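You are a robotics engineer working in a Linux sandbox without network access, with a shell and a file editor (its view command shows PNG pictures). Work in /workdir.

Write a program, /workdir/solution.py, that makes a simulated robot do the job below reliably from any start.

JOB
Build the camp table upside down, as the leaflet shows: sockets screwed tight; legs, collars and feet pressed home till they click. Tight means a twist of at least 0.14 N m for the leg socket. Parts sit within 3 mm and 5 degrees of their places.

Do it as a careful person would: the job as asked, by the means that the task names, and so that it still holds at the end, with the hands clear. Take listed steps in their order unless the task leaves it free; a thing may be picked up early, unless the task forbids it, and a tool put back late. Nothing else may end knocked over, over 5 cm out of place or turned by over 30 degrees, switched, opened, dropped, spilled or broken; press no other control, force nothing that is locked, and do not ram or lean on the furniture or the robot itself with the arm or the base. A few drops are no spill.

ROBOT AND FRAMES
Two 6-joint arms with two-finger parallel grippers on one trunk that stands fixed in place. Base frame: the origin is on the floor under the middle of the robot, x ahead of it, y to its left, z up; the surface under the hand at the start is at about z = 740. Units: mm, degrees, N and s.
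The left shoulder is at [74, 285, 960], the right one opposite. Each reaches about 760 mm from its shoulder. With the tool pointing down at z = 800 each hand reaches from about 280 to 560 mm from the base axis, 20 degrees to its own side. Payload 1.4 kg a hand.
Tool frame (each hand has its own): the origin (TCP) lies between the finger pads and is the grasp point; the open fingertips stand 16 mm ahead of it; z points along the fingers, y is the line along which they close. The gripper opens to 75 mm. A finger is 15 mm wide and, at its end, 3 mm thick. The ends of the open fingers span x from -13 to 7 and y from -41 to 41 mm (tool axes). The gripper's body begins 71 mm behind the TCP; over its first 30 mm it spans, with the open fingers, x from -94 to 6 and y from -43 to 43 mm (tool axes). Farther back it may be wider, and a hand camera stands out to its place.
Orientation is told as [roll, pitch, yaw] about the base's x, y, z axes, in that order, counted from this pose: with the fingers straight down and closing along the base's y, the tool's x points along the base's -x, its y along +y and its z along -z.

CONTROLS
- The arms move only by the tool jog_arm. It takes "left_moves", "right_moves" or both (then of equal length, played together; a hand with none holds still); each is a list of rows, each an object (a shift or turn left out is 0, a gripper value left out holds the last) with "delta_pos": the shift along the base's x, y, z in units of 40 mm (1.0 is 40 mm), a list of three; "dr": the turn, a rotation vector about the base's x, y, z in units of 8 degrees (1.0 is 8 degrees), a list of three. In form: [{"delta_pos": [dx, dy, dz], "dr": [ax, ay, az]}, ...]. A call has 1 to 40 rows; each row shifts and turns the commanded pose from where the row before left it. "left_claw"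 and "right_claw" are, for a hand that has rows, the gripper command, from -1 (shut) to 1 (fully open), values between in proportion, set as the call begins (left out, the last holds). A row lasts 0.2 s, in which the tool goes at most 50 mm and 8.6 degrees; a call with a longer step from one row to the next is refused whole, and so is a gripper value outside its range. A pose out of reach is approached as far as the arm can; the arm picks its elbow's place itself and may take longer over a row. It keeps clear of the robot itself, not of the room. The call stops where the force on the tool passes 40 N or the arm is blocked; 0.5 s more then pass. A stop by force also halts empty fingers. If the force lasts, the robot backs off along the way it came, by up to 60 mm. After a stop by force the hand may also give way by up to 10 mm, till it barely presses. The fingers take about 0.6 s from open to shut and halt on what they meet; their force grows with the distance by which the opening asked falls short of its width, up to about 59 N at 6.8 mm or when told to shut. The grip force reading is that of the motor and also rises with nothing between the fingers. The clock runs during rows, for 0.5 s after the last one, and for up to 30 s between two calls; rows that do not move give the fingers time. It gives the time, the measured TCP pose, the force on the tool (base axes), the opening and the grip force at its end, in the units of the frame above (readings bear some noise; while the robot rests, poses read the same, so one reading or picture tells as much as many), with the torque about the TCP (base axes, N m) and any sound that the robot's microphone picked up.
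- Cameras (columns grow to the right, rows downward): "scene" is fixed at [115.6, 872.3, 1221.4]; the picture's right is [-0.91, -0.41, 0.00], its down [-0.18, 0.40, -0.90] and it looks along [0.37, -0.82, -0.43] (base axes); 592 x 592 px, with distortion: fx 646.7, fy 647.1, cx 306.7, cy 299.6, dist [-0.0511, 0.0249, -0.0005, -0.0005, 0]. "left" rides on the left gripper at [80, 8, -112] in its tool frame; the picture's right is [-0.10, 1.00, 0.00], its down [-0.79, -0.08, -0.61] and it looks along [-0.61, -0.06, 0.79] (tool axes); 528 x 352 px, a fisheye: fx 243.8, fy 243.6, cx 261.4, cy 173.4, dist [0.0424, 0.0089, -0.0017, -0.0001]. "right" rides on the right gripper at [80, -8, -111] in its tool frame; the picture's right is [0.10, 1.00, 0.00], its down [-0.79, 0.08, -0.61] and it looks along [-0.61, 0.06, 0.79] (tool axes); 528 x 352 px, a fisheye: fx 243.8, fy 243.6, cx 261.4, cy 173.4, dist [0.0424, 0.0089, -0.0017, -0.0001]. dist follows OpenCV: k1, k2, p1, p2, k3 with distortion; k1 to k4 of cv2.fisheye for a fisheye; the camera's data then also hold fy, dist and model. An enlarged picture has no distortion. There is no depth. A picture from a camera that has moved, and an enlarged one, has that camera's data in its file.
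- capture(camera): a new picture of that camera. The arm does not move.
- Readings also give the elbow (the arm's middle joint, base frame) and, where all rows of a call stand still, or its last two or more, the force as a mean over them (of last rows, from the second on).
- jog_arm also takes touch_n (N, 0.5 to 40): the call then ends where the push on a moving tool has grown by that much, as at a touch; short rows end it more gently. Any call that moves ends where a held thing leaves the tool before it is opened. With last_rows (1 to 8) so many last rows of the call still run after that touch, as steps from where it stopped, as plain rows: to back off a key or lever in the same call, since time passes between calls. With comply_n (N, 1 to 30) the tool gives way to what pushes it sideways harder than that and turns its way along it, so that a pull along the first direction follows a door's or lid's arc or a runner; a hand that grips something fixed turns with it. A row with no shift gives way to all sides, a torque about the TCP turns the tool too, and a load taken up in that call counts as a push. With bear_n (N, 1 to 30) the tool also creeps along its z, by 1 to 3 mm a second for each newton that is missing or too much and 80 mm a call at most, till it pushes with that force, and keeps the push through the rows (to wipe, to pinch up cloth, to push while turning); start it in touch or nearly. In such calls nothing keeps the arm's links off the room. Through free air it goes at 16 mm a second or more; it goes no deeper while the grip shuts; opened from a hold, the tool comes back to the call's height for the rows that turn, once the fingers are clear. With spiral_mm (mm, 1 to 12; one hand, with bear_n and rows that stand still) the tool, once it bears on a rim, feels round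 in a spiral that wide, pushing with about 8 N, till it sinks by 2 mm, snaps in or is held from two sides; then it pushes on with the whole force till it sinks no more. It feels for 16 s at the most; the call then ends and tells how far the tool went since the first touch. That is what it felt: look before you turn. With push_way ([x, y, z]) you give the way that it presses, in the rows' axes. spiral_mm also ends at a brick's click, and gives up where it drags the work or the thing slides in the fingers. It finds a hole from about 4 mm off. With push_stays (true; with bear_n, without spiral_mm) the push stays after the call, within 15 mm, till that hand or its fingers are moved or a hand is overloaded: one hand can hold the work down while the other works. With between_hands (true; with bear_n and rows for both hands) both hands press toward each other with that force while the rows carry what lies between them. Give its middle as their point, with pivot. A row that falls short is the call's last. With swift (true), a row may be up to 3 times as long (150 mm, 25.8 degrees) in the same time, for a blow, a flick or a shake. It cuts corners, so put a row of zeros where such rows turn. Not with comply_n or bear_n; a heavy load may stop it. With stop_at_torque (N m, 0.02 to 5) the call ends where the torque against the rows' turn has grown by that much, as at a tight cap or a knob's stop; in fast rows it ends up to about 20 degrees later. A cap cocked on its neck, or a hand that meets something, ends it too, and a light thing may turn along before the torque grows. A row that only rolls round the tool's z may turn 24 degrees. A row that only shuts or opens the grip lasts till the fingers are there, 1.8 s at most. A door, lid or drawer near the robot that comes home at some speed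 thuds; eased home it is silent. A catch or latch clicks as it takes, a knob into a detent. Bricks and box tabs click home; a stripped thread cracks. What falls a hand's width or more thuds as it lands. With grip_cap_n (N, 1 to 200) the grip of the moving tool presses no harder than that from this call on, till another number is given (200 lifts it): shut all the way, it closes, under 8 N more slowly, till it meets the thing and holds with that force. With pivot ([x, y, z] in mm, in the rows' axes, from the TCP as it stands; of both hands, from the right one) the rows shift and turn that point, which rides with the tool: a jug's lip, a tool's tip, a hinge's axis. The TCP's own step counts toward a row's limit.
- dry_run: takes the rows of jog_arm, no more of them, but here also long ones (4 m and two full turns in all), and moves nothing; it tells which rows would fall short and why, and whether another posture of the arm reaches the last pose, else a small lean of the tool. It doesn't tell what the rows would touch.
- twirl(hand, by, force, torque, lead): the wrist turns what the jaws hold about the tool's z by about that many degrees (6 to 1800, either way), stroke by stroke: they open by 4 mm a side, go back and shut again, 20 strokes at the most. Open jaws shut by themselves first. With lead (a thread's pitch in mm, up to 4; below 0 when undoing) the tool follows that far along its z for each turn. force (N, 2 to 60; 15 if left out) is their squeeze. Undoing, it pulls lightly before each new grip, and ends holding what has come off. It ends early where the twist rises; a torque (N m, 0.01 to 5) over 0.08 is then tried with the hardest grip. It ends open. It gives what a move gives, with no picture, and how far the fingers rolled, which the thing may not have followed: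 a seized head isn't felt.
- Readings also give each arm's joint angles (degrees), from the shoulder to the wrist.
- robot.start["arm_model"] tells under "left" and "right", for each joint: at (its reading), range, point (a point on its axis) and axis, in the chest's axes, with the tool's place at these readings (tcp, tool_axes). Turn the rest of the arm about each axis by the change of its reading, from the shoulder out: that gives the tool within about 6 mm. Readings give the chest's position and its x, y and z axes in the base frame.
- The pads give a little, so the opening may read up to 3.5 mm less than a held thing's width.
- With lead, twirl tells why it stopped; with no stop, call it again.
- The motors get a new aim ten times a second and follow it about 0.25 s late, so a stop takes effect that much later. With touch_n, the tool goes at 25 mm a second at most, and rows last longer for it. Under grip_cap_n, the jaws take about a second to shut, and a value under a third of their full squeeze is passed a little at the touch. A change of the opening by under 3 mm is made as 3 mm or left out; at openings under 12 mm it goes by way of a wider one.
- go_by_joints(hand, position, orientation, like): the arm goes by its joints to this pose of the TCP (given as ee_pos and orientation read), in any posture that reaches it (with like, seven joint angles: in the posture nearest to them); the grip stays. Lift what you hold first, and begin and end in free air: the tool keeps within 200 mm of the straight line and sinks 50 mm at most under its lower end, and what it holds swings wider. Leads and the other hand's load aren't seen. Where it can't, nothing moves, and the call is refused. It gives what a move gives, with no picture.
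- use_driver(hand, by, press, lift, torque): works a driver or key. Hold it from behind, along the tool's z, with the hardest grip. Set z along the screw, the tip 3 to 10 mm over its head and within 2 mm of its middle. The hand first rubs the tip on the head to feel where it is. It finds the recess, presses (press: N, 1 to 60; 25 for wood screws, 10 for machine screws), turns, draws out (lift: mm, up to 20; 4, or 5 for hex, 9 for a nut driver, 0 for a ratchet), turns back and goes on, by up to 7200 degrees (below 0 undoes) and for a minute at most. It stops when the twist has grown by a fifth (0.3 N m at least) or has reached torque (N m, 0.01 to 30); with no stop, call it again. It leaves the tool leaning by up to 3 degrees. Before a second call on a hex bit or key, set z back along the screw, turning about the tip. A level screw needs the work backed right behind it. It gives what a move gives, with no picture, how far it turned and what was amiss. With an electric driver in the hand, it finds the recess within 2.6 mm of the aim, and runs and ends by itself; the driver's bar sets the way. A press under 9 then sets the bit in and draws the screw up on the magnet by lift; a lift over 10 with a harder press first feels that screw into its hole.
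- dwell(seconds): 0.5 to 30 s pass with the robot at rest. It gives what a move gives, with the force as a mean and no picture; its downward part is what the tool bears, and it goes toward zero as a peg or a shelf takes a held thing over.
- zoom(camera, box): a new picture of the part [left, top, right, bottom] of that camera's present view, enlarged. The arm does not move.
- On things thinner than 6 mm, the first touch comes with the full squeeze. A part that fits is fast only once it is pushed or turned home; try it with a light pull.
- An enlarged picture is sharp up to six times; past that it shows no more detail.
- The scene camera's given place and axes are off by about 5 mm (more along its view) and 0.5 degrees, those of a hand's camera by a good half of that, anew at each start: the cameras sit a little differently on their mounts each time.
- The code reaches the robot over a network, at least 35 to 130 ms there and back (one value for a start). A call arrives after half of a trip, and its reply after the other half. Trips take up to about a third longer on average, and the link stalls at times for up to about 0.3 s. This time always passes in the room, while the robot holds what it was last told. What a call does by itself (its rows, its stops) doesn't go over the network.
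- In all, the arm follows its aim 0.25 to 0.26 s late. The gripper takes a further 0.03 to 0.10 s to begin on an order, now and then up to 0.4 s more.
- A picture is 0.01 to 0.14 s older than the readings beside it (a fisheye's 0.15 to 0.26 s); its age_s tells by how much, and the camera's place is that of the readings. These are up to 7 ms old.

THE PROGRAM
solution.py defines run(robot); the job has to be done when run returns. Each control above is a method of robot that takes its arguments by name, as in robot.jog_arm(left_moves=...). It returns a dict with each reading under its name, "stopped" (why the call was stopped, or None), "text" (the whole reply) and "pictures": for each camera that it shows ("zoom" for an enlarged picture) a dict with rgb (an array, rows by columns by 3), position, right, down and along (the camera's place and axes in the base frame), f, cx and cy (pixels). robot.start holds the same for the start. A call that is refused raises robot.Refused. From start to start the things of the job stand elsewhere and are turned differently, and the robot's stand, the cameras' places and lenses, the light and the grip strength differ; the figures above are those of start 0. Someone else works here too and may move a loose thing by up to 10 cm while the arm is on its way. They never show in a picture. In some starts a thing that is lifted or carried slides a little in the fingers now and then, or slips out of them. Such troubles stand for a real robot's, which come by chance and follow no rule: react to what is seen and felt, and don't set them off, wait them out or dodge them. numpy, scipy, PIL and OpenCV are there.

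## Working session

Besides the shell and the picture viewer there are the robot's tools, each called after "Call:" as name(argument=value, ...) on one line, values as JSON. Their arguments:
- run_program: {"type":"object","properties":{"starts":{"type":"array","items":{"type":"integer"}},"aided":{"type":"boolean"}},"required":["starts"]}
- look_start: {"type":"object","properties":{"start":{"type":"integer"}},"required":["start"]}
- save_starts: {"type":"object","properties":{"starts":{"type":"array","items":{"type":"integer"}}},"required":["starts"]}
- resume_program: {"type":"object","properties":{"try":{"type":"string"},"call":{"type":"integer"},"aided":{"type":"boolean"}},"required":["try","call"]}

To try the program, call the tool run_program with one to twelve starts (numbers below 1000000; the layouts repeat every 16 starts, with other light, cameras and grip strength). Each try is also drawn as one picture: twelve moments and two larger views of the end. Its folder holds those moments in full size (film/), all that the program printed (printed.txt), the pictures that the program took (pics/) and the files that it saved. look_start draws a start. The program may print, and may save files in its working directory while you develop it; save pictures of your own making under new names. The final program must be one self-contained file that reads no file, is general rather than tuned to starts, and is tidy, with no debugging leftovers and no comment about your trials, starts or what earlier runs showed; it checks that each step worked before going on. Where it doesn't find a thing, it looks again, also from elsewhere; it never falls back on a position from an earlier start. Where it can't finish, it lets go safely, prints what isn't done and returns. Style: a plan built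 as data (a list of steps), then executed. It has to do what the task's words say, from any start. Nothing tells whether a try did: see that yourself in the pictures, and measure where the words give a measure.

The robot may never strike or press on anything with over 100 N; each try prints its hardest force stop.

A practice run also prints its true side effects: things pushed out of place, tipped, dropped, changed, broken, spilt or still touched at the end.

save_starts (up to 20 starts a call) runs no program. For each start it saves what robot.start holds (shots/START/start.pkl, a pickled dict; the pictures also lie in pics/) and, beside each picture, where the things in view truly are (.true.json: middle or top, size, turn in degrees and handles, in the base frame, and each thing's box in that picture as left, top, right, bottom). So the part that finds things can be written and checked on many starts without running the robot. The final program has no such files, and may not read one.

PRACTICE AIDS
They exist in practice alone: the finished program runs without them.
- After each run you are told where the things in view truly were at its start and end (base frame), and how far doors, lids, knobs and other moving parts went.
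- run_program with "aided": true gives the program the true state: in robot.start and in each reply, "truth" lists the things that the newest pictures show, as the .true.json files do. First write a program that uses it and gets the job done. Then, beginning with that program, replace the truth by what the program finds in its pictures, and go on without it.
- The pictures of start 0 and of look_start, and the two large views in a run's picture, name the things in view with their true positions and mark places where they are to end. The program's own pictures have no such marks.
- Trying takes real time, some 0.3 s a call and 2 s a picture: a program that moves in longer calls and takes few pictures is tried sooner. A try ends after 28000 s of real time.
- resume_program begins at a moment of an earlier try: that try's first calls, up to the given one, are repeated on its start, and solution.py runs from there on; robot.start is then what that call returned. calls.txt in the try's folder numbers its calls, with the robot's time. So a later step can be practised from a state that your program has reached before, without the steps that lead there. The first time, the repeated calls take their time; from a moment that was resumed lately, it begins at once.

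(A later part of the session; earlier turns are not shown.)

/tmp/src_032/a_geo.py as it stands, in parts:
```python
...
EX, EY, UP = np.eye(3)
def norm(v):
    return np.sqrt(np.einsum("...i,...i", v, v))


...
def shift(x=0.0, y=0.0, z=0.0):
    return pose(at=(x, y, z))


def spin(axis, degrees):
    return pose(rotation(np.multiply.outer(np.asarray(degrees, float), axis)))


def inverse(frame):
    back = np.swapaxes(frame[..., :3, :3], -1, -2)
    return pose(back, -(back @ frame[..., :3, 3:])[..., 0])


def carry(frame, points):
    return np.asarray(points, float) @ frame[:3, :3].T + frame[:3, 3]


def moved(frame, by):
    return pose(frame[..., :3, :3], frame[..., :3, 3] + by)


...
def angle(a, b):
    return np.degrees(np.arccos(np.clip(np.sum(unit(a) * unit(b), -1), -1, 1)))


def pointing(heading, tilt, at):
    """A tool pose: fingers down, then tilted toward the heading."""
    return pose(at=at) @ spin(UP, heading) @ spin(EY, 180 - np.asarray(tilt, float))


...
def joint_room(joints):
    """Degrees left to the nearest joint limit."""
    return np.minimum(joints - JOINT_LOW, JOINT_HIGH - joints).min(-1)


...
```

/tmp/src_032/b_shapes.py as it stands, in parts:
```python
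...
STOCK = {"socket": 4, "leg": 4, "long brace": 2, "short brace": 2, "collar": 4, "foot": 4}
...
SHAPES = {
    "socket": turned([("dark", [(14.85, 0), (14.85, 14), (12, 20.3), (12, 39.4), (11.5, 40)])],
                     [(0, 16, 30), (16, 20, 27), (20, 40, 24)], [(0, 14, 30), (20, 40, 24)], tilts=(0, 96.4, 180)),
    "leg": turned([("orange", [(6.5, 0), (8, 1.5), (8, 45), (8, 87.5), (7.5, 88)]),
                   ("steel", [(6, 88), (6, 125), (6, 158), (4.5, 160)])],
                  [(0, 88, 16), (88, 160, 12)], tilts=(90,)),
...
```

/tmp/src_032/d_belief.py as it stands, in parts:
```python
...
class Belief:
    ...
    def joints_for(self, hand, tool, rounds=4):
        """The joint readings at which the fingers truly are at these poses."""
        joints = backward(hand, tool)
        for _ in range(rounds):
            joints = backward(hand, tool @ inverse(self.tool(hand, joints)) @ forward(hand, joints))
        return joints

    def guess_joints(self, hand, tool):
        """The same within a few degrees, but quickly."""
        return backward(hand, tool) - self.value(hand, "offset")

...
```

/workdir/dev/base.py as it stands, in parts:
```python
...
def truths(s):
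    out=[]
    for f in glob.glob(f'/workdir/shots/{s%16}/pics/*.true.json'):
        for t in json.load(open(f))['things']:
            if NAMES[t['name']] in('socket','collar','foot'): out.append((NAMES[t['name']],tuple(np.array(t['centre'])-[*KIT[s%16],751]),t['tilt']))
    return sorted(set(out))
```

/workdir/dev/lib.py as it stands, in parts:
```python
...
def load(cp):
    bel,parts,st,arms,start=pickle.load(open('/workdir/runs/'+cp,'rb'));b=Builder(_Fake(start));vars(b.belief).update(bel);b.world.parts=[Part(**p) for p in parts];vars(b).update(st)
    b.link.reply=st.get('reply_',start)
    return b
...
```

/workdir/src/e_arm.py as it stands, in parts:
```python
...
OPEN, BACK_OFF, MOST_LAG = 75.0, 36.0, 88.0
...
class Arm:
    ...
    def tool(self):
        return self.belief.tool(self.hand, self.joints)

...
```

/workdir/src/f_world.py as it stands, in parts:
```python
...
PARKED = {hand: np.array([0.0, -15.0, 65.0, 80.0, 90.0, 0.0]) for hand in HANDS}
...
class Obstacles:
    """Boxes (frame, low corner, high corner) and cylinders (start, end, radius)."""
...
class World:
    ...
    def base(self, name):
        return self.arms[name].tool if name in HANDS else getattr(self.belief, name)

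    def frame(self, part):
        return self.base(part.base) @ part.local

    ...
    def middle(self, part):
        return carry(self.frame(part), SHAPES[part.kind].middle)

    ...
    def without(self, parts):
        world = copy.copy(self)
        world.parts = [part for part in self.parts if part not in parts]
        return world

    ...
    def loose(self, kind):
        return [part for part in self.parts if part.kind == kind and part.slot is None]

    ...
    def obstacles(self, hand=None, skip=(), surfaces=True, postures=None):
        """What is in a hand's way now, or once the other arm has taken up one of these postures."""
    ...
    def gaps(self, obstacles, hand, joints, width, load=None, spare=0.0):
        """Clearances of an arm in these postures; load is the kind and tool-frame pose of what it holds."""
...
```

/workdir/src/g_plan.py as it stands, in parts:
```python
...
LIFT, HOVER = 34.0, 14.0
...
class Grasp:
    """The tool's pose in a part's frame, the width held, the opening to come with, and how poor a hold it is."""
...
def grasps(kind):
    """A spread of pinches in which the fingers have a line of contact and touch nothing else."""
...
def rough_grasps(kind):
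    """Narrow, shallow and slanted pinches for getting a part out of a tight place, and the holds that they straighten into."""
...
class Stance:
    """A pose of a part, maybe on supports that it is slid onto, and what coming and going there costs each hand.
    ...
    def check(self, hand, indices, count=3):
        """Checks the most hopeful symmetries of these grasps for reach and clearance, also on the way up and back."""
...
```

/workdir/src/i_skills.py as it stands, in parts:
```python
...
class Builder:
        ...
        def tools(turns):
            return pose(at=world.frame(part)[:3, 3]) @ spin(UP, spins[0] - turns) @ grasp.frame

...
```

View /tmp/t.png

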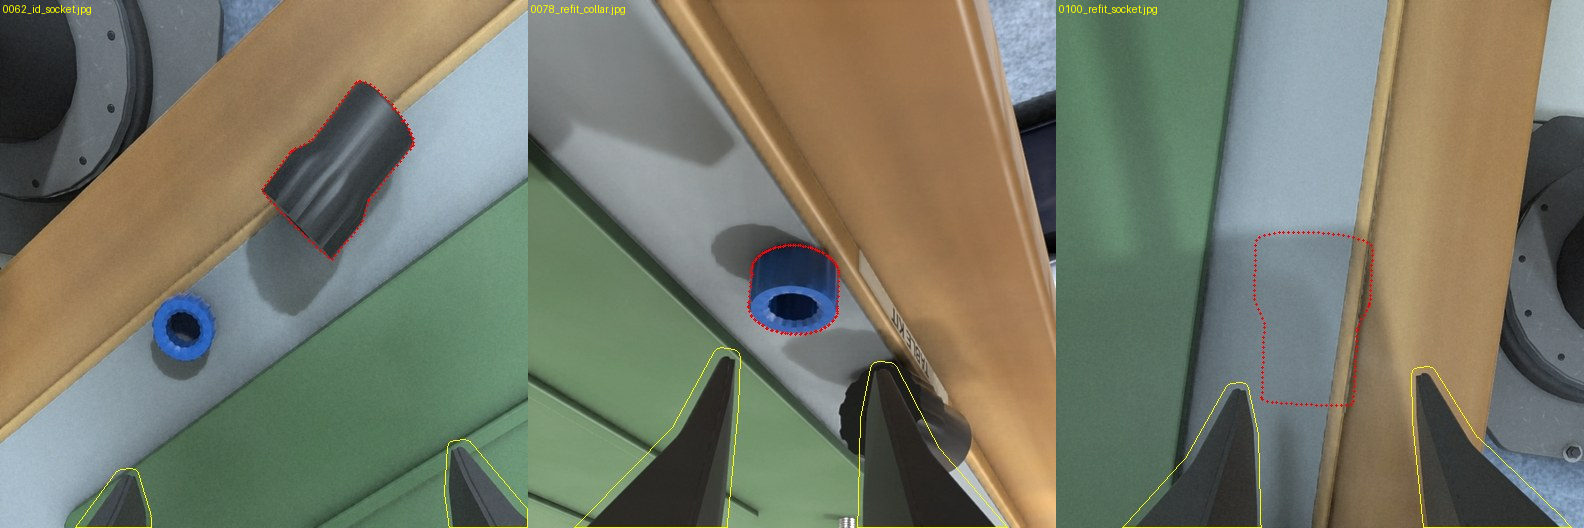

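```bash
cd /workdir; cat > /tmp/d1.py <<'E'
exec(open('/workdir/dev/base.py').read())
b=load('032_start69/cp00.pkl');W=b.world
p=min(W.loose('socket'),key=lambda p:W.middle(p)[0]);print(W.middle(p),W.frame(p)[:3,2],carry(inverse(W.belief.board),W.middle(p)))
cy=[(*carry(W.frame(p),[s,e]),r) for s,e,r in SHAPES['socket'].cylinders];ob=Obstacles([],cy)
for l in open('runs/032_start69/jog.txt'):
    t=l.split()
    if 76<=int(t[0])<=86:
        q=np.array(t[10:16],float);print(t[0],W.gaps(ob,'right',q[None],29),W.belief.tool('right',q)[:3,3],W.belief.tool('right',q)[:3,2],W.belief.tool('right',q)[:3,0])
q0=np.array([62.58,40.80,91.93,15.89,89.97,5.71]);q1=np.array([27.03,10.71,140.90,-1.65,88.66,1.32])
print(W.gaps(ob,'right',np.linspace(q0,q1,40),21))
for s in range(16): print(s,[(k,np.round(c).tolist(),t) for k,c,t in truths(s) if c[0]<-125])
E
OMP_NUM_THREADS=1 python /tmp/d1.py
```

```text
[281.63 220.82 763.92] [-0.22  0.97 -0.12] [-152.54   16.45   14.06]
76 [25.] [275.04 130.14 804.92] [ 0.25  0.44 -0.86] [-0.43 -0.75 -0.51]
79 [25.] [280.43 134.17 785.79] [ 0.25  0.44 -0.87] [-0.43 -0.75 -0.5 ]
80 [25.] [281.95 136.34 788.55] [ 0.24  0.45 -0.86] [-0.43 -0.75 -0.51]
81 [25.] [284.47 142.88 769.61] [ 0.24  0.44 -0.86] [-0.43 -0.75 -0.5 ]
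82 [25.] [286.06 143.92 769.27] [ 0.25  0.44 -0.86] [-0.43 -0.75 -0.5 ]
83 [25.] [286.94 145.54 770.04] [ 0.24  0.45 -0.86] [-0.43 -0.75 -0.51]
84 [25.] [286.95 147.17 771.32] [ 0.24  0.45 -0.86] [-0.43 -0.75 -0.51]
85 [25.] [286.96 148.78 804.38] [ 0.24  0.45 -0.86] [-0.42 -0.75 -0.51]
86 [25.] [ 344.87 -148.18  804.18] [ 0.44  0.25 -0.87] [-0.75 -0.43 -0.5 ]
[25. 25. 25. 25. 25. 25. 25. 25. 25. 25. 25. 25. 25. 25. 25. 25. 25. 25. 25. 25. 25. 25. 25. 25. 25. 25. 25. 25. 25. 25. 25. 25. 25. 25. 25. 25. 25. 25. 25. 25.]
0 []
1 [('socket', [-189.0, -358.0, 2.0], 97)]
2 [('socket', [-171.0, -110.0, 9.0], 74), ('socket', [-145.0, -278.0, 14.0], 96)]
3 [('collar', [-186.0, -128.0, -5.0], 0), ('socket', [-186.0, -444.0, 3.0], 96), ('socket', [-134.0, -336.0, 14.0], 96)]
4 [('socket', [-181.0, -243.0, 3.0], 95)]
5 [('collar', [-145.0, -55.0, 6.0], 0), ('socket', [-153.0, 17.0, 14.0], 96)]
6 [('collar', [-176.0, -285.0, -5.0], 0), ('foot', [-178.0, -45.0, 0.0], 0), ('socket', [-184.0, -182.0, 3.0], 96)]
7 [('collar', [-157.0, -188.0, 6.0], 0), ('socket', [-194.0, -73.0, 9.0], 0), ('socket', [-179.0, -260.0, 3.0], 96)]
8 [('socket', [-199.0, -186.0, 2.0], 99)]
9 [('socket', [-184.0, -425.0, 3.0], 95), ('socket', [-149.0, -194.0, 14.0], 96)]
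10 [('socket', [-139.0, -343.0, 14.0], 96), ('socket', [-138.0, -397.0, 14.0], 96)]
11 [('socket', [-198.0, -100.0, 9.0], 0), ('socket', [-137.0, -294.0, 14.0], 96)]
12 [('collar', [-145.0, -152.0, 6.0], 0), ('foot', [-176.0, -55.0, 0.0], 0)]
13 [('socket', [-147.0, -444.0, 3.0], 96)]
14 [('collar', [-167.0, -41.0, 0.0], 43), ('socket', [-182.0, -424.0, 3.0], 95)]
15 [('collar', [-157.0, -451.0, -5.0], 0), ('socket', [-141.0, -289.0, 14.0], 96), ('socket', [-133.0, -221.0, 14.0], 96)]
```

```bash
cd /workdir; export OMP_NUM_THREADS=1; (timeout 280 python /tmp/c2.py 032_start68/cp03.pkl > /tmp/o68.txt &) ; timeout 280 python /tmp/c2.py 032_start76/cp04.pkl > /tmp/o76.txt; sleep 5; cat /tmp/o68.txt /tmp/o76.txt | cut -c1-150; cat src/a_geo.py | sed -n 1,203p
```

```text
032_start68/cp03.pkl [ 751.43 -267.43  753.18] axis [ 0.98  0.17 -0.11]
57146
  gap 10.7 w54 hd3 tl47 ro-3 s6 depth12 ax5 slant6 [ 4. 79. 36. 18. 90. -2.]
  gap 8.6 w54 hd24 tl48 ro-8 s4 depth11 ax5 slant-19 [  1.  82.  29.  25.  72. -24.]
  gap 8.5 w54 hd1 tl48 ro5 s6 depth12 ax3 slant12 [ 4. 78. 39. 16. 91.  7.]
  gap 7.8 w54 hd-14 tl48 ro6 s10 depth12 ax4 slant27 [  6.  84.  25.  25. 103.  20.]
  gap 7.6 w54 hd34 tl54 ro-13 s9 depth12 ax8 slant-30 [ -1.  80.  36.  17.  61. -36.]
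  gap 7.1 w48 hd5 tl46 ro-5 s10 depth12 ax2 slant2 [ 4. 83. 27. 24. 88. -5.]
  gap 6.6 w54 hd-10 tl48 ro16 s8 depth11 ax7 slant28 [ 5. 80. 34. 19. 99. 26.]
  gap 6.5 w48 hd5 tl50 ro-11 s6 depth11 ax7 slant-1 [  5.  77.  42.  12.  88. -11.]
  gap 5.8 w48 hd17 tl50 ro-18 s7 depth10 ax7 slant-16 [  3.  77.  42.  13.  78. -27.]
  gap 5.2 w48 hd-5 tl48 ro7 s5 depth10 ax1 slant19 [ 5. 78. 39. 16. 95. 13.]
  gap 5.1 w54 hd-16 tl49 ro8 s3 depth9 ax4 slant30 [  6.  79.  38.  17. 105.  23.]
  gap 5.0 w42 hd2 tl45 ro-15 s4 depth12 ax2 slant-1 [  5.  83.  28.  26.  91. -13.]
  gap 5.0 w42 hd5 tl47 ro-8 s13 depth12 ax0 slant0 [ 4. 82. 31. 20. 88. -8.]
  gap 4.7 w42 hd-2 tl48 ro-21 s8 depth11 ax5 slant0 [  7.  80.  36.  17.  95. -15.]
  gap 4.6 w42 hd4 tl49 ro-21 s15 depth13 ax5 slant-6 [  6.  79.  37.  14.  89. -21.]
  gap 4.5 w42 hd6 tl49 ro-19 s19 depth10 ax7 slant-7 [  5.  85.  26.  20.  88. -20.]
  gap 4.3 w48 hd28 tl51 ro-12 s4 depth7 ax5 slant-24 [  0.  80.  37.  16.  67. -31.]
  gap 4.1 w42 hd4 tl47 ro-3 s11 depth10 ax-2 slant4 [ 4. 82. 32. 20. 88. -3.]
  gap 4.1 w42 hd-10 tl46 ro-13 s6 depth11 ax1 slant12 [  7.  85.  23.  27. 101.  -1.]
  gap 3.9 w42 hd6 tl48 ro20 s6 depth7 ax8 slant16 [ 2. 82. 32. 19. 86. 17.]
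  gap 3.9 w48 hd35 tl52 ro-4 s4 depth11 ax-2 slant-27 [ -2.  83.  32.  21.  60. -29.]
  gap 3.8 w42 hd-10 tl49 ro-19 s4 depth12 ax2 slant9 [  8.  78.  40.  15. 102.  -7.]
032_start76/cp04.pkl [ 724.56 -334.33  755.96] axis [-0.32  0.94 -0.11]
87466
  gap 4.8 w54 hd18 tl46 ro-10 s21 depth13 ax4 slant84 [ -6.  77.  38.  22.  73. -30.]
  gap 4.8 w54 hd-31 tl48 ro11 s16 depth11 ax4 slant32 [  0.  77.  40.  20. 113.  30.]
  gap 4.8 w54 hd11 tl46 ro1 s22 depth9 ax8 slant79 [ -5.  78.  37.  21.  78. -13.]
  gap 4.6 w54 hd-22 tl46 ro21 s18 depth12 ax8 slant31 [ -2.  75.  43.  18. 104.  32.]
  gap 4.3 w48 hd-31 tl44 ro22 s11 depth13 ax5 slant22 [ -2.  83.  25.  33. 109.  41.]
  gap 3.5 w54 hd16 tl46 ro-8 s17 depth12 ax3 slant87 [ -6.  77.  41.  19.  74. -27.]
  gap 3.4 w54 hd-8 tl51 ro-18 s20 depth13 ax7 slant73 [ -1.  71.  55.   4.  95. -16.]
  gap 3.3 w54 hd3 tl43 ro-10 s18 depth10 ax3 slant81 [ -4.  79.  34.  24.  85. -17.]
  gap 3.3 w48 hd-18 tl41 ro31 s15 depth12 ax8 slant24 [-4. 83. 26. 33. 99. 39.]
  gap 3.1 w54 hd-4 tl47 ro1 s19 depth9 ax8 slant65 [-3. 76. 42. 16. 90. -1.]
  gap 3.0 w54 hd23 tl46 ro-7 s20 depth8 ax3 slant81 [ -7.  82.  31.  26.  69. -31.]
  gap 2.7 w54 hd7 tl44 ro-9 s21 depth6 ax5 slant85 [ -4.  81.  31.  25.  82. -20.]
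  gap 2.6 w42 hd-8 tl43 ro35 s4 depth13 ax6 slant29 [-7. 79. 35. 23. 91. 34.]
  gap 2.6 w42 hd-31 tl46 ro24 s3 depth13 ax1 slant20 [ -2.  79.  35.  24. 110.  43.]
  gap 2.5 w54 hd1 tl48 ro-0 s22 depth2 ax7 slant71 [-4. 76. 44. 12. 86. -6.]
  gap 2.4 w48 hd-29 tl44 ro20 s13 depth8 ax7 slant25 [ -2.  84.  24.  32. 108.  38.]
  gap 2.4 w36 hd-36 tl42 ro35 s10 depth13 ax3 slant5 [ -2.  82.  27.  34. 112.  60.]
  gap 2.4 w54 hd8 tl45 ro-19 s16 depth13 ax8 slant82 [ -4.  76.  40.  20.  82. -30.]
  gap 2.3 w36 hd-39 tl45 ro31 s8 depth13 ax1 slant6 [ -1.  83.  27.  33. 116.  58.]
  gap 2.3 w48 hd7 tl43 ro-12 s21 depth6 ax7 slant87 [ -4.  84.  25.  30.  82. -23.]
  gap 2.2 w42 hd-21 tl43 ro33 s11 depth10 ax7 slant20 [ -4.  79.  35.  25. 101.  43.]
  gap 2.2 w54 hd10 tl49 ro3 s23 depth13 ax4 slant76 [ -6.  72.  51.   9.  78. -10.]
"""Builds the camp table upside down: sockets, legs, braces, collars and feet.

The hand cameras calibrate the arms against the board and the table top, and measure every
part before it is gripped, in the fingers and where it ends up. A small planner picks hand,
grip and path, and sets a part down in between where one grip can't do the move.
Lengths are in mm, angles in degrees, poses are 4x4 matrices in the robot's base frame.
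"""
import contextlib
import copy
import functools
import itertools
import math
import re
from dataclasses import dataclass, field, replace

import cv2
import numpy as np
from scipy.linalg import block_diag
from scipy.ndimage import gaussian_filter1d, maximum_filter1d
from scipy.sparse.csgraph import dijkstra
from scipy.spatial.distance import cdist
from scipy.spatial.transform import Rotation

cv2.setNumThreads(1)


class Setback(Exception):
    """An attempt didn't work out; looking again and retrying may help."""


class Outdated(Setback):
    """A closer look has shown that a move needs planning anew."""


class Stopped(Setback):
    """The robot ended a move early."""


# ---------------------------------------------------------------- rigid motion

EX, EY, UP = np.eye(3)


def norm(v):
    return np.sqrt(np.einsum("...i,...i", v, v))


def unit(v):
    v = np.asarray(v, float)
    return v / np.maximum(norm(v), 1e-12)[..., None]


def rotation(vector):
    return Rotation.from_rotvec(vector, degrees=True).as_matrix()


def rotvec(matrix):
    return Rotation.from_matrix(matrix).as_rotvec(degrees=True)


def pose(turn=np.eye(3), at=(0, 0, 0)):
    turn, at = np.asarray(turn, float), np.asarray(at, float)
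    out = np.zeros(np.broadcast_shapes(turn.shape[:-2], at.shape[:-1]) + (4, 4))
    out[..., :3, :3], out[..., :3, 3], out[..., 3, 3] = turn, at, 1
    return out


def shift(x=0.0, y=0.0, z=0.0):
    return pose(at=(x, y, z))


def spin(axis, degrees):
    return pose(rotation(np.multiply.outer(np.asarray(degrees, float), axis)))


def inverse(frame):
    back = np.swapaxes(frame[..., :3, :3], -1, -2)
    return pose(back, -(back @ frame[..., :3, 3:])[..., 0])


def carry(frame, points):
    return np.asarray(points, float) @ frame[:3, :3].T + frame[:3, 3]


def moved(frame, by):
    return pose(frame[..., :3, :3], frame[..., :3, 3] + by)


def nudged(frame, twist):
    """Turns a frame about its own origin and shifts it, both in base axes."""
    return pose(rotation(twist[:3]) @ frame[:3, :3], frame[:3, 3] + twist[3:])


def swung(frame, pivot, degrees):
    """Turns a frame about the upright through a point."""
    return pose(at=pivot) @ spin(UP, degrees) @ moved(frame, -pivot)


def twist_between(start, end):
    turn = rotvec(end[..., :3, :3] @ np.swapaxes(start[..., :3, :3], -1, -2))
    return np.concatenate([turn, end[..., :3, 3] - start[..., :3, 3]], -1)


def angle(a, b):
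    return np.degrees(np.arccos(np.clip(np.sum(unit(a) * unit(b), -1), -1, 1)))


def pointing(heading, tilt, at):
    """A tool pose: fingers down, then tilted toward the heading."""
    return pose(at=at) @ spin(UP, heading) @ spin(EY, 180 - np.asarray(tilt, float))


# ---------------------------------------------------------------- arm kinematics

HANDS = ("left", "right")
SIDE = {"left": -1.0, "right": 1.0}
MOUNT = {"left": np.array([60.0, 300.0, 960.0]), "right": np.array([60.0, -300.0, 960.0])}
SHOULDER, UPPER_ARM, FOREARM, WRIST = 20.0, 264.0, math.hypot(245, 60), 74.0
FOREARM_BEND = math.atan2(60, 245)
TOOL_OFFSET, TOOL_LENGTH = 44.0, 166.3
JOINT_LOW = np.array([-148.0, -88.0, 22.0, -88.0, 2.0, -118.0])
JOINT_HIGH = np.array([148.0, 118.0, 175.0, 88.0, 178.0, 118.0])
JOINT_FRICTION = np.array([0.13, 0.33, 0.25, 0.26, 0.26, 0.15])
JOINT_STIFFNESS = np.array([80.0, 80.0, 80.0, 10.0, 10.0, 10.0])


def chain(hand, joints):
    """Tool pose, and a point on each joint's axis with that axis."""
    q = np.radians(joints)[..., None]
    side = SIDE[hand]
    yaw = side * q[..., 0, :]
    out = np.cos(yaw) * EX + np.sin(yaw) * EY
    across = np.cos(yaw) * EY - np.sin(yaw) * EX

    def leaning(t):
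        return np.sin(t) * out + np.cos(t) * UP

    pitch = q[..., 1, :] + q[..., 2, :] + q[..., 3, :]
    mount = MOUNT[hand] + 0 * out
    shoulder = mount + SHOULDER * out
    elbow = shoulder + UPPER_ARM * leaning(q[..., 1, :])
    wrist = elbow + FOREARM * leaning(q[..., 1, :] + q[..., 2, :] - FOREARM_BEND)
    cross = wrist + WRIST * leaning(pitch)
    back = leaning(pitch + math.pi / 2)
    sway, roll = side * (math.pi / 2 - q[..., 4, :]), side * q[..., 5, :]
    z = np.cos(sway) * leaning(pitch) + np.sin(sway) * across
    x = np.cos(roll) * back + np.sin(roll) * np.cross(z, back)
    tool = pose(np.stack([x, np.cross(z, x), z], -1), cross + TOOL_LENGTH * z + TOOL_OFFSET * x)
    points = np.stack([mount, shoulder, elbow, wrist, cross, cross], -2)
    axes = np.stack([side * UP + 0 * out, across, across, across, side * back, side * z], -2)
    return tool, points, axes


def forward(hand, joints):
    return chain(hand, joints)[0]


def backward(hand, tool):
    """Joint angles for tool poses; they lie outside the limits where a pose is out of reach."""
    side = SIDE[hand]
    x, z = tool[..., :3, 0], tool[..., :3, 2]
    cross = tool[..., :3, 3] - TOOL_LENGTH * z - TOOL_OFFSET * x - MOUNT[hand]
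    out = unit(cross * [1, 1, 0])
    sway = np.arcsin(np.clip(np.sum(z * np.cross(UP, out), -1), -1, 1))
    pitch = np.arctan2(np.sum(z * out, -1), z[..., 2]) % (2 * math.pi)
    far = np.sum(cross * out, -1) - SHOULDER - WRIST * np.sin(pitch)
    high = cross[..., 2] - WRIST * np.cos(pitch)
    cosine = (far**2 + high**2 - UPPER_ARM**2 - FOREARM**2) / (2 * UPPER_ARM * FOREARM)
    bend = np.arccos(np.clip(cosine, -1, 1))
    lift = np.arctan2(far, high) - np.arctan2(FOREARM * np.sin(bend), UPPER_ARM + FOREARM * np.cos(bend))
    back = np.cos(pitch)[..., None] * out - np.sin(pitch)[..., None] * UP
    roll = np.arctan2(np.sum(x * np.cross(z, back), -1), np.sum(x * back, -1))
    elbow = bend + FOREARM_BEND
    return np.degrees(np.stack([side * np.arctan2(out[..., 1], out[..., 0]), lift, elbow,
                                pitch - lift - elbow, math.pi / 2 - side * sway, side * roll], -1))


def joint_room(joints):
    """Degrees left to the nearest joint limit."""
    return np.minimum(joints - JOINT_LOW, JOINT_HIGH - joints).min(-1)


def wind_up(hand, joints, force):
    """How far the soft joints must be aimed beyond where they stand to exert a force with the fingers."""
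    tool, points, axes = chain(hand, joints)
    torques = np.sum(axes * np.cross((tool[..., None, :3, 3] - points) / 1000, force), -1)
    return np.degrees(torques / JOINT_STIFFNESS)


def lag(hand, joints, force):
    """How many mm the fingers stay behind their aim, along any base axis, while they press down with a force."""
    return np.abs(forward(hand, joints + wind_up(hand, joints, -force * UP)) - forward(hand, joints))[..., :3, 3].max(-1)


def weight_torques(hand, joints):
    """Rough gravity load (N m) on the shoulder, the elbow and the two wrist joints."""
    tool, points, axes = chain(hand, joints)
    masses = np.triu(np.tile([1.0, 0.9, 0.75, 0.7], (4, 1)))
    ends = np.concatenate([points[..., 2:5, :], points[..., 4:5, :] + 140 * tool[..., None, :3, 2]], -2)
    levers = masses @ ((points[..., 1:5, :] + ends) / 2) - masses.sum(1)[:, None] * points[..., 1:5, :]
    return np.sum(np.cross(levers, -9.81e-3 * UP) * axes[..., 1:5, :], -1)
```

```bash
cd /workdir; cat > /tmp/c3.py <<'E'
exec(open('/workdir/dev/base.py').read())
def mk(step,asides,phases,ends):
    shape=SHAPES['socket'];picks=[]
    shallow=[Grasp(pointing(0,tilt,(0,0,(low+high)/2))@shift(x=aside,z=-12.7),width,width+14,0.85) for low,high,width in shape.bands for tilt in range(-140,141,step) for aside in asides]
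    shallow+=[Grasp(shift(*shape.middle)@spin(UP,ph)@spin(EX,side)@pointing(0,0,(0,0,13))@shift(x=a),40,54,0.9) for side in(-90,90) for ph in phases for a in ends]
    for grasp,slant in itertools.product(shallow,range(-24,25,8)):
        frame=shift(*shape.middle)@spin(EX,slant)@shift(*-shape.middle)@grasp.frame
        across=carry(inverse(frame),shape.vertices)[:,1]
        opening=round((np.ptp(across) if slant else grasp.width)+7)
        frame=frame@shift(y=(across.min()+across.max())/2*bool(slant))
        picks.append(Grasp(frame,grasp.width,opening,grasp.cost+abs(slant)/20))
    return picks
print({k:(len(grasps(k)),len(rough_grasps(k)[0])) for k in('socket','collar','foot')})
for cp in ('032_start68/cp03.pkl','032_start76/cp04.pkl','032_start68/cp00.pkl','032_start76/cp00.pkl'):
    b=load(cp);W=b.world
    p=max(W.loose('socket'),key=lambda p:W.middle(p)[0]);F=W.frame(p)
    print(cp,W.middle(p),'axis',F[:3,2])
    W2=W.without([q for q in W.parts if q.kind=='leg'])
    for args in ((10,(0.5,3.5),(0,),(0,)),(5,(0.5,3.5),(0,5),(0,)),(5,(-2.5,0.5,3.5),(0,2.5,5,7.5),(0,-3.5))):
        t=time.time();ch=mk(*args);s=Stance(W2,p,F,choices=ch)
        for _ in range(8): s.check('right',np.flatnonzero(np.isfinite(s.costs['right']).any(1)),36)
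        c=s.costs['right']+np.array([g.cost for g in ch])[:,None];print('  ',args,len(ch),np.isfinite(c).sum(),f'{time.time()-t:.1f}s')
        for i in np.argsort(c.ravel())[:4]:
            g,k=np.unravel_index(i,c.shape);T=s.tools[g,k];q=W.belief.joints_for('right',T)
            if np.isfinite(c[g,k]): print('       ',round(c[g,k],2),'w',ch[g].width,ch[g].opening,'own',ch[g].cost,'tilt',angle(T[:3,2],-UP).round(),q.round(),W2.gaps(s.obstacles['right'],'right',q[None],ch[g].opening))
E
OMP_NUM_THREADS=1 python /tmp/c3.py
```

```text
{'socket': (184, 1288), 'collar': (75, 931), 'foot': (167, 1981)}
032_start68/cp03.pkl [ 751.43 -267.43  753.18] axis [ 0.98  0.17 -0.11]
   (10, (0.5, 3.5), (0,), (0,)) 826 0 0.2s
   (5, (0.5, 3.5), (0, 5), (0,)) 1624 0 0.7s
   (5, (-2.5, 0.5, 3.5), (0, 2.5, 5, 7.5), (0, -3.5)) 2506 0 1.2s
032_start76/cp04.pkl [ 724.56 -334.33  755.96] axis [-0.32  0.94 -0.11]
   (10, (0.5, 3.5), (0,), (0,)) 826 2 0.3s
        3.83 w 30 48 own 2.05 tilt 46.0 [ -1.  78.  37.  22. 110.  39.] [2.41]
        4.31 w 30 44 own 1.65 tilt 45.0 [ -1.  82.  29.  30. 113.  47.] [1.81]
   (5, (0.5, 3.5), (0, 5), (0,)) 1624 3 0.5s
        3.42 w 30 44 own 1.65 tilt 49.0 [  0.  78.  40.  20. 117.  47.] [1.56]
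        3.83 w 30 48 own 2.05 tilt 46.0 [ -1.  78.  37.  22. 110.  39.] [2.41]
        4.31 w 30 44 own 1.65 tilt 45.0 [ -1.  82.  29.  30. 113.  47.] [1.81]
   (5, (-2.5, 0.5, 3.5), (0, 2.5, 5, 7.5), (0, -3.5)) 2506 7 0.8s
        2.95 w 30 44 own 1.65 tilt 49.0 [  0.  78.  39.  20. 117.  47.] [3.66]
        3.38 w 30 48 own 2.05 tilt 46.0 [ -2.  79.  36.  23. 109.  39.] [4.44]
        3.42 w 30 44 own 1.65 tilt 49.0 [  0.  78.  40.  20. 117.  47.] [1.56]
        3.48 w 30 48 own 2.05 tilt 51.0 [ -0.  75.  47.  12. 113.  38.] [2.08]
032_start68/cp00.pkl [ 752.92 -266.41  754.14] axis [ 0.98  0.17 -0.11]
   (10, (0.5, 3.5), (0,), (0,)) 826 0 0.2s
   (5, (0.5, 3.5), (0, 5), (0,)) 1624 0 0.4s
   (5, (-2.5, 0.5, 3.5), (0, 2.5, 5, 7.5), (0, -3.5)) 2506 0 0.7s
032_start76/cp00.pkl [ 723.65 -335.66  754.62] axis [-0.31  0.94 -0.11]
   (10, (0.5, 3.5), (0,), (0,)) 826 2 0.3s
        3.8 w 30 48 own 2.05 tilt 46.0 [ -1.  78.  38.  22. 109.  39.] [2.41]
        4.23 w 30 44 own 1.65 tilt 45.0 [ -1.  82.  29.  30. 113.  47.] [1.81]
   (5, (0.5, 3.5), (0, 5), (0,)) 1624 3 0.6s
        3.4 w 30 44 own 1.65 tilt 49.0 [  0.  78.  40.  20. 117.  47.] [1.56]
        3.8 w 30 48 own 2.05 tilt 46.0 [ -1.  78.  38.  22. 109.  39.] [2.41]
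        4.23 w 30 44 own 1.65 tilt 45.0 [ -1.  82.  29.  30. 113.  47.] [1.81]
   (5, (-2.5, 0.5, 3.5), (0, 2.5, 5, 7.5), (0, -3.5)) 2506 8 1.0s
        2.93 w 30 44 own 1.65 tilt 49.0 [  0.  78.  40.  20. 117.  46.] [3.66]
        3.34 w 30 48 own 2.05 tilt 46.0 [ -2.  79.  36.  23. 109.  39.] [4.44]
        3.4 w 30 44 own 1.65 tilt 49.0 [  0.  78.  40.  20. 117.  47.] [1.56]
        3.47 w 30 48 own 2.05 tilt 51.0 [ -0.  75.  47.  12. 113.  38.] [2.08]
```

```bash
cd /workdir; cat >> /tmp/c3.py <<'E'
E
cat > /tmp/c4.py <<'E'
exec(open('/tmp/c3.py').read().split("print({k")[0])
for cp in ('032_start68/cp03.pkl','032_start76/cp04.pkl'):
    b=load(cp);W=b.world
    p=max(W.loose('socket'),key=lambda p:W.middle(p)[0]);F=W.frame(p)
    print(cp,W.middle(p),'axis',F[:3,2],[(q.kind,W.middle(q).round()) for q in W.parts if norm(W.middle(q)-W.middle(p))<220 and q is not p])
    W2=W.without([q for q in W.parts if q.kind=='leg'])
    ch=mk(5,(-2.5,0.5,3.5),(0,2.5,5,7.5),(0,-3.5));s=Stance(W2,p,F,choices=ch)
    rows,cols=np.nonzero(np.isfinite(s.costs['right']));print(len(rows))
    T=s.tools[rows,cols];ways=[moved(T,sh*LIFT*UP) for sh in(0,.5,1)]+[T@shift(z=-sh*BACK_OFF) for sh in(.5,1)]
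    q=W.belief.joints_for('right',np.array(ways),2);ok=(joint_room(q)>3).all(0);print(ok.sum());q=q[:,ok];rows=rows[ok];T=T[ok]
    for nm,Wx in (('legs out',W2),('cups out',W2.without([x for x in W2.parts if x.kind=='cup'])),('all out',W2.without([x for x in W2.parts if x.kind!='stud' and x is not p]))):
        ob=Wx.obstacles('right',[p],postures=PARKED)
        G=np.array([[Wx.gaps(ob,'right',q[w,i][None],ch[rows[i]].opening)[0] for w in range(5)] for i in range(len(rows))])
        print(nm)
        for i in list(np.argsort(-G.min(1))[:4])+list(np.argsort(-G[:,0])[:3]): print('   ',G[i],'w',ch[rows[i]].width,ch[rows[i]].opening,ch[rows[i]].cost,'tilt',angle(T[i,:3,2],-UP).round(),q[0,i].round())
E
OMP_NUM_THREADS=1 python /tmp/c4.py
```

```text
032_start68/cp03.pkl [ 751.43 -267.43  753.18] axis [ 0.98  0.17 -0.11] [('cup', array([ 660., -127.,  761.])), ('leg', array([ 660., -127.,  830.])), ('cup', array([ 658., -184.,  761.])), ('leg', array([ 658., -184.,  830.])), ('cup', array([ 656., -241.,  761.])), ('leg', array([ 656., -241.,  830.])), ('cup', array([ 654., -298.,  761.])), ('leg', array([ 654., -298.,  830.])), ('collar', array([ 548., -202.,  756.])), ('collar', array([ 533., -240.,  756.])), ('foot', array([ 570., -297.,  762.])), ('foot', array([ 572., -239.,  762.]))]
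10
5
legs out
    [-2.63 11.56 25.    6.81 18.31] w 30 37 0.85 tilt 47.0 [  8.  83.  29.  23. 100. -17.]
    [-3.64  6.63 21.4  -0.56  8.96] w 30 39 1.25 tilt 50.0 [  9.  82.  31.  20. 107. -12.]
    [-4.03 10.02 25.    3.85 15.63] w 30 39 1.25 tilt 46.0 [ 7. 83. 28. 24. 99. -5.]
    [-5.62  9.88 25.    4.21 17.48] w 30 37 0.85 tilt 44.0 [  5.  82.  29.  25.  92. -11.]
    [-2.63 11.56 25.    6.81 18.31] w 30 37 0.85 tilt 47.0 [  8.  83.  29.  23. 100. -17.]
    [-3.64  6.63 21.4  -0.56  8.96] w 30 39 1.25 tilt 50.0 [  9.  82.  31.  20. 107. -12.]
    [-4.03 10.02 25.    3.85 15.63] w 30 39 1.25 tilt 46.0 [ 7. 83. 28. 24. 99. -5.]
cups out
    [-2.63 11.56 25.    6.81 18.86] w 30 37 0.85 tilt 47.0 [  8.  83.  29.  23. 100. -17.]
    [-3.64  6.63 21.4  -0.56  8.96] w 30 39 1.25 tilt 50.0 [  9.  82.  31.  20. 107. -12.]
    [-4.03 10.02 25.    3.85 15.63] w 30 39 1.25 tilt 46.0 [ 7. 83. 28. 24. 99. -5.]
    [-5.62  9.88 25.    4.21 17.48] w 30 37 0.85 tilt 44.0 [  5.  82.  29.  25.  92. -11.]
    [-2.63 11.56 25.    6.81 18.86] w 30 37 0.85 tilt 47.0 [  8.  83.  29.  23. 100. -17.]
    [-3.64  6.63 21.4  -0.56  8.96] w 30 39 1.25 tilt 50.0 [  9.  82.  31.  20. 107. -12.]
    [-4.03 10.02 25.    3.85 15.63] w 30 39 1.25 tilt 46.0 [ 7. 83. 28. 24. 99. -5.]
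all out
    [ 3.86 20.86 25.   16.38 22.14] w 30 39 1.25 tilt 46.0 [ 7. 83. 28. 24. 99. -5.]
    [ 3.19 20.19 25.   15.53 20.79] w 30 37 0.85 tilt 47.0 [  8.  83.  29.  23. 100. -17.]
    [ 2.44 19.44 25.   14.12 20.45] w 30 39 1.25 tilt 50.0 [  9.  82.  31.  20. 107. -12.]
    [ 2.42 19.42 25.   15.28 19.34] w 30 37 0.85 tilt 44.0 [  5.  82.  29.  25.  92. -11.]
    [ 3.86 20.86 25.   16.38 22.14] w 30 39 1.25 tilt 46.0 [ 7. 83. 28. 24. 99. -5.]
    [ 3.19 20.19 25.   15.53 20.79] w 30 37 0.85 tilt 47.0 [  8.  83.  29.  23. 100. -17.]
    [ 2.44 19.44 25.   14.12 20.45] w 30 39 1.25 tilt 50.0 [  9.  82.  31.  20. 107. -12.]
032_start76/cp04.pkl [ 724.56 -334.33  755.96] axis [-0.32  0.94 -0.11] [('cup', array([ 654., -257.,  764.])), ('leg', array([ 654., -257.,  833.])), ('cup', array([ 654., -314.,  764.])), ('leg', array([ 654., -314.,  833.])), ('cup', array([ 654., -371.,  764.])), ('leg', array([ 654., -371.,  833.])), ('cup', array([ 654., -428.,  764.])), ('leg', array([ 654., -428.,  833.])), ('stud', array([ 587., -180.,  764.])), ('collar', array([ 526., -368.,  759.])), ('foot', array([ 568., -246.,  764.])), ('foot', array([ 570., -373.,  764.])), ('foot', array([ 569., -430.,  764.])), ('socket', array([ 587., -180.,  779.]))]
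105
83
legs out
    [ 4.44 20.04 25.   10.   17.51] w 30 48 2.05 tilt 46.0 [ -2.  79.  36.  23. 109.  39.]
    [ 3.66 16.9  23.99  8.43  9.73] w 30 44 1.65 tilt 49.0 [  0.  78.  39.  20. 117.  47.]
    [ 3.59 17.09 24.06 12.63 17.89] w 40 50 1.3 tilt 42.0 [ -2.  79.  35.  25.  89. -23.]
    [ 2.41 18.66 23.8   8.11 14.72] w 30 48 2.05 tilt 46.0 [ -1.  78.  37.  22. 110.  39.]
    [ 4.44 20.04 25.   10.   17.51] w 30 48 2.05 tilt 46.0 [ -2.  79.  36.  23. 109.  39.]
    [ 3.66 16.9  23.99  8.43  9.73] w 30 44 1.65 tilt 49.0 [  0.  78.  39.  20. 117.  47.]
    [ 3.59 17.09 24.06 12.63 17.89] w 40 50 1.3 tilt 42.0 [ -2.  79.  35.  25.  89. -23.]
cups out
    [ 4.44 20.04 25.   10.   17.51] w 30 48 2.05 tilt 46.0 [ -2.  79.  36.  23. 109.  39.]
    [ 3.66 18.38 23.99  8.43  9.73] w 30 44 1.65 tilt 49.0 [  0.  78.  39.  20. 117.  47.]
    [ 3.59 17.09 24.06 12.63 19.26] w 40 50 1.3 tilt 42.0 [ -2.  79.  35.  25.  89. -23.]
    [ 2.41 18.66 23.8   8.11 14.72] w 30 48 2.05 tilt 46.0 [ -1.  78.  37.  22. 110.  39.]
    [ 4.44 20.04 25.   10.   17.51] w 30 48 2.05 tilt 46.0 [ -2.  79.  36.  23. 109.  39.]
    [ 3.66 18.38 23.99  8.43  9.73] w 30 44 1.65 tilt 49.0 [  0.  78.  39.  20. 117.  47.]
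    [ 3.59 17.09 24.06 12.63 19.26] w 40 50 1.3 tilt 42.0 [ -2.  79.  35.  25.  89. -23.]
all out
    [ 8.89 23.86 25.   12.33 22.38] w 40 50 1.3 tilt 47.0 [ -8.  80.  34.  24.  67. -27.]
    [ 6.62 23.62 25.   13.36 21.98] w 40 47 0.9 tilt 43.0 [ -5.  80.  32.  27.  78. -24.]
    [ 6.6  23.6  25.   12.74 20.88] w 40 47 0.9 tilt 45.0 [ -5.  76.  41.  19.  77. -24.]
    [ 6.59 23.59 25.   12.05 19.74] w 40 47 0.9 tilt 48.0 [ -5.  73.  48.  13.  76. -24.]
    [ 8.89 23.86 25.   12.33 22.38] w 40 50 1.3 tilt 47.0 [ -8.  80.  34.  24.  67. -27.]
    [ 6.62 23.62 25.   13.36 21.98] w 40 47 0.9 tilt 43.0 [ -5.  80.  32.  27.  78. -24.]
    [ 6.6  23.6  25.   12.74 20.88] w 40 47 0.9 tilt 45.0 [ -5.  76.  41.  19.  77. -24.]
```

```bash
cd /workdir; cat src/d_belief.py | sed -n 1,110p; cat > /tmp/c5.py <<'E'
exec(open('/tmp/c3.py').read().split("print({k")[0])
b=load('032_start68/cp03.pkl');W=b.world
p=max(W.loose('socket'),key=lambda p:W.middle(p)[0]);F=W.frame(p)
Wx=W.without([x for x in W.parts if x.kind in STOCK and x is not p]);ob=Wx.obstacles('right',[p],postures=PARKED)
ch=mk(5,(-2.5,),(0,),(0,));s=Stance(Wx,p,F,choices=ch)
T=s.tools.reshape(-1,4,4);t=angle(T[:,:3,2],-UP);ok=(t>40)&(t<58)&(T[:,0,2]>0.6)&(np.abs(T[:,2,1])<0.25)&(T[:,2,0]<0)
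for i in np.flatnonzero(ok):
    g,k=divmod(i,36);q=W.belief.joints_for('right',T[i])
    if ch[g].width==30 and q[2]>20: print(ch[g].opening,ch[g].cost,t[i].round(),T[i,:3,3],q.round(),W.belief.guess_joints('right',T[i]).round(),s.costs['right'][g,k].round(2),Wx.gaps(ob,'right',q[None],ch[g].opening))
E
OMP_NUM_THREADS=1 python /tmp/c5.py
```

```text
# ---------------------------------------------------------------- where hands, board and top truly are


def rim_runs(half, corner, height, material, eye=None):
    """The straight edges of a slab's outline; sides that face the eye count at their foot."""
    runs = []
    for axis, sign in itertools.product((0, 1), (-1, 1)):
        outward, along = sign * np.eye(3)[axis], np.eye(3)[1 - axis] * (half[1 - axis] - corner)
        middle = outward * half[axis] + UP * (0 if eye is not None and eye @ outward > half[axis] else height)
        runs.append((middle - along, middle + along, outward, material))
    return runs


class Belief:
    """A Kalman filter over each arm's errors and the poses of the board and the table top.

    An arm's errors are: joint offsets, sag under weight, its mount, its camera's seat, and
    play in the joints, which only holds near the posture in which it was seen.
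    """

    SPREADS = {"offset": [1.0, 1.5, 1.5, 2.0, 1.5, 2.0], "sag": [0.15, 0.3, 1.0, 1.0],
               "mount": [0.5, 0.8, 0.3, 5.0, 5.0, 4.0], "seat": [0.5, 0.5, 0.5, 4.0, 4.0, 5.0],
               "play": [0.08, 0.06, 0.06, 0.15, 0.15, 0.2]}
    PLAY_RANGE = 40.0

    def __init__(self, seats):
        self.seats, self.eyes = seats, dict(seats)
        self.last = {hand: np.zeros(6) for hand in HANDS}
        self.slots, self.spreads = {}, []
        entries = [((hand, name), values) for hand in HANDS for name, values in self.SPREADS.items()]
        for key, values in entries + [("board", [0.4, 1.5, 1.5, 4.0]), ("top", [0.4, 1.5, 1.5])]:
            self.slots[key] = np.arange(len(values)) + len(self.spreads)
            self.spreads += values
        self.begin(np.zeros(4))

    def begin(self, top):
        """Starts afresh from a rough yaw and place of the top, which lies in the middle of the board."""
        self.state, self.covariance = np.zeros(len(self.spreads)), np.diag(np.square(self.spreads))
        self.state[self.slots["board"]], self.state[self.slots["top"]] = top, top[:3]
        both = np.r_[self.slots["board"][:3], self.slots["top"]]
        self.covariance[np.ix_(both, both)] += np.tile(np.diag(np.square([3.5, 18.0, 18.0])), (2, 2))

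    def value(self, *key):
        return self.state[self.slots[key if len(key) > 1 else key[0]]]

    @property
    def board(self):
        return pose(at=self.value("board")[1:]) @ spin(UP, self.value("board")[0])

    @property
    def top(self):
        return pose(at=np.r_[self.value("top")[1:], self.value("board")[3]]) @ spin(UP, self.value("top")[0])

    def kept(self, hand, joints):
        return np.exp(-norm(joints - self.last[hand]) / self.PLAY_RANGE)

    def camera(self, hand, joints):
        bent = joints + self.value(hand, "offset") + self.kept(hand, joints)[..., None] * self.value(hand, "play")
        bent[..., 1:5] += self.value(hand, "sag") * weight_torques(hand, joints)
        mount, seat = pose(at=MOUNT[hand]), self.value(hand, "seat")
        return (nudged(mount, self.value(hand, "mount")) @ inverse(mount) @ forward(hand, bent)
                @ self.seats[hand] @ pose(rotation(seat[:3]), seat[3:]))

    def tool(self, hand, joints):
        return self.camera(hand, joints) @ inverse(self.eyes[hand])

    def joints_for(self, hand, tool, rounds=4):
        """The joint readings at which the fingers truly are at these poses."""
        joints = backward(hand, tool)
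        for _ in range(rounds):
            joints = backward(hand, tool @ inverse(self.tool(hand, joints)) @ forward(hand, joints))
        return joints

    def guess_joints(self, hand, tool):
        """The same within a few degrees, but quickly."""
        return backward(hand, tool) - self.value(hand, "offset")

    def loosen(self, key, spreads):
        """Notes that the board or the top may have been pushed."""
        slots = self.slots[key][:3]
        self.covariance[slots, slots] += np.square(spreads)

    def drag_top(self, point, by):
        """Notes that the top was dragged by one point, which also swings it round behind that."""
        lever = (point - self.top[:3, 3]) * (1, 1, 0)
        turn = np.degrees(np.cross(lever, by)[2] / (lever @ lever + TOP_HALF @ TOP_HALF / 3))
        self.state[self.slots["top"]] += np.r_[turn, (swung(self.top, point, turn) - self.top)[:2, 3] + by[:2]]
        self.loosen("top", norm(by) * np.array([0.06, 0.15, 0.15]))

    def arrive(self, hand, joints):
        kept, slots = self.kept(hand, joints) * 0.97, self.slots[hand, "play"]
        self.state[slots] *= kept
        self.covariance[slots] *= kept
        self.covariance[:, slots] *= kept
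        self.covariance[slots, slots] += (1 - kept**2) * np.square(self.SPREADS["play"])
        self.last[hand] = joints

    def sensitivity(self, hand, joints, camera):
        """How the camera's twist and the poses of board and top depend on the state."""
        _, points, axes = chain(hand, joints)
        by_joint = np.c_[axes, np.radians(np.cross(axes, camera[:3, 3] - points))].T
        out = np.zeros((13, len(self.state)))
        out[:6, self.slots[hand, "offset"]] = out[:6, self.slots[hand, "play"]] = by_joint
        out[:6, self.slots[hand, "sag"]] = by_joint[:, 1:5] * weight_torques(hand, joints)
        by_mount = np.eye(6)
        by_mount[3:, :3] = np.radians(np.cross(np.eye(3), camera[:3, 3] - MOUNT[hand])).T
        out[:6, self.slots[hand, "mount"]] = by_mount
        out[:6, self.slots[hand, "seat"]] = np.kron(np.eye(2), camera[:3, :3])
        out[6:, np.r_[self.slots["board"], self.slots["top"]]] = np.eye(7)
        return out
39 1.25 46.0 [ 731.26 -267.72  765.14] [ 7. 85. 23. 27. 99. -5.] [ 7. 84. 25. 26. 99. -5.] 1.8 [5.94]
```

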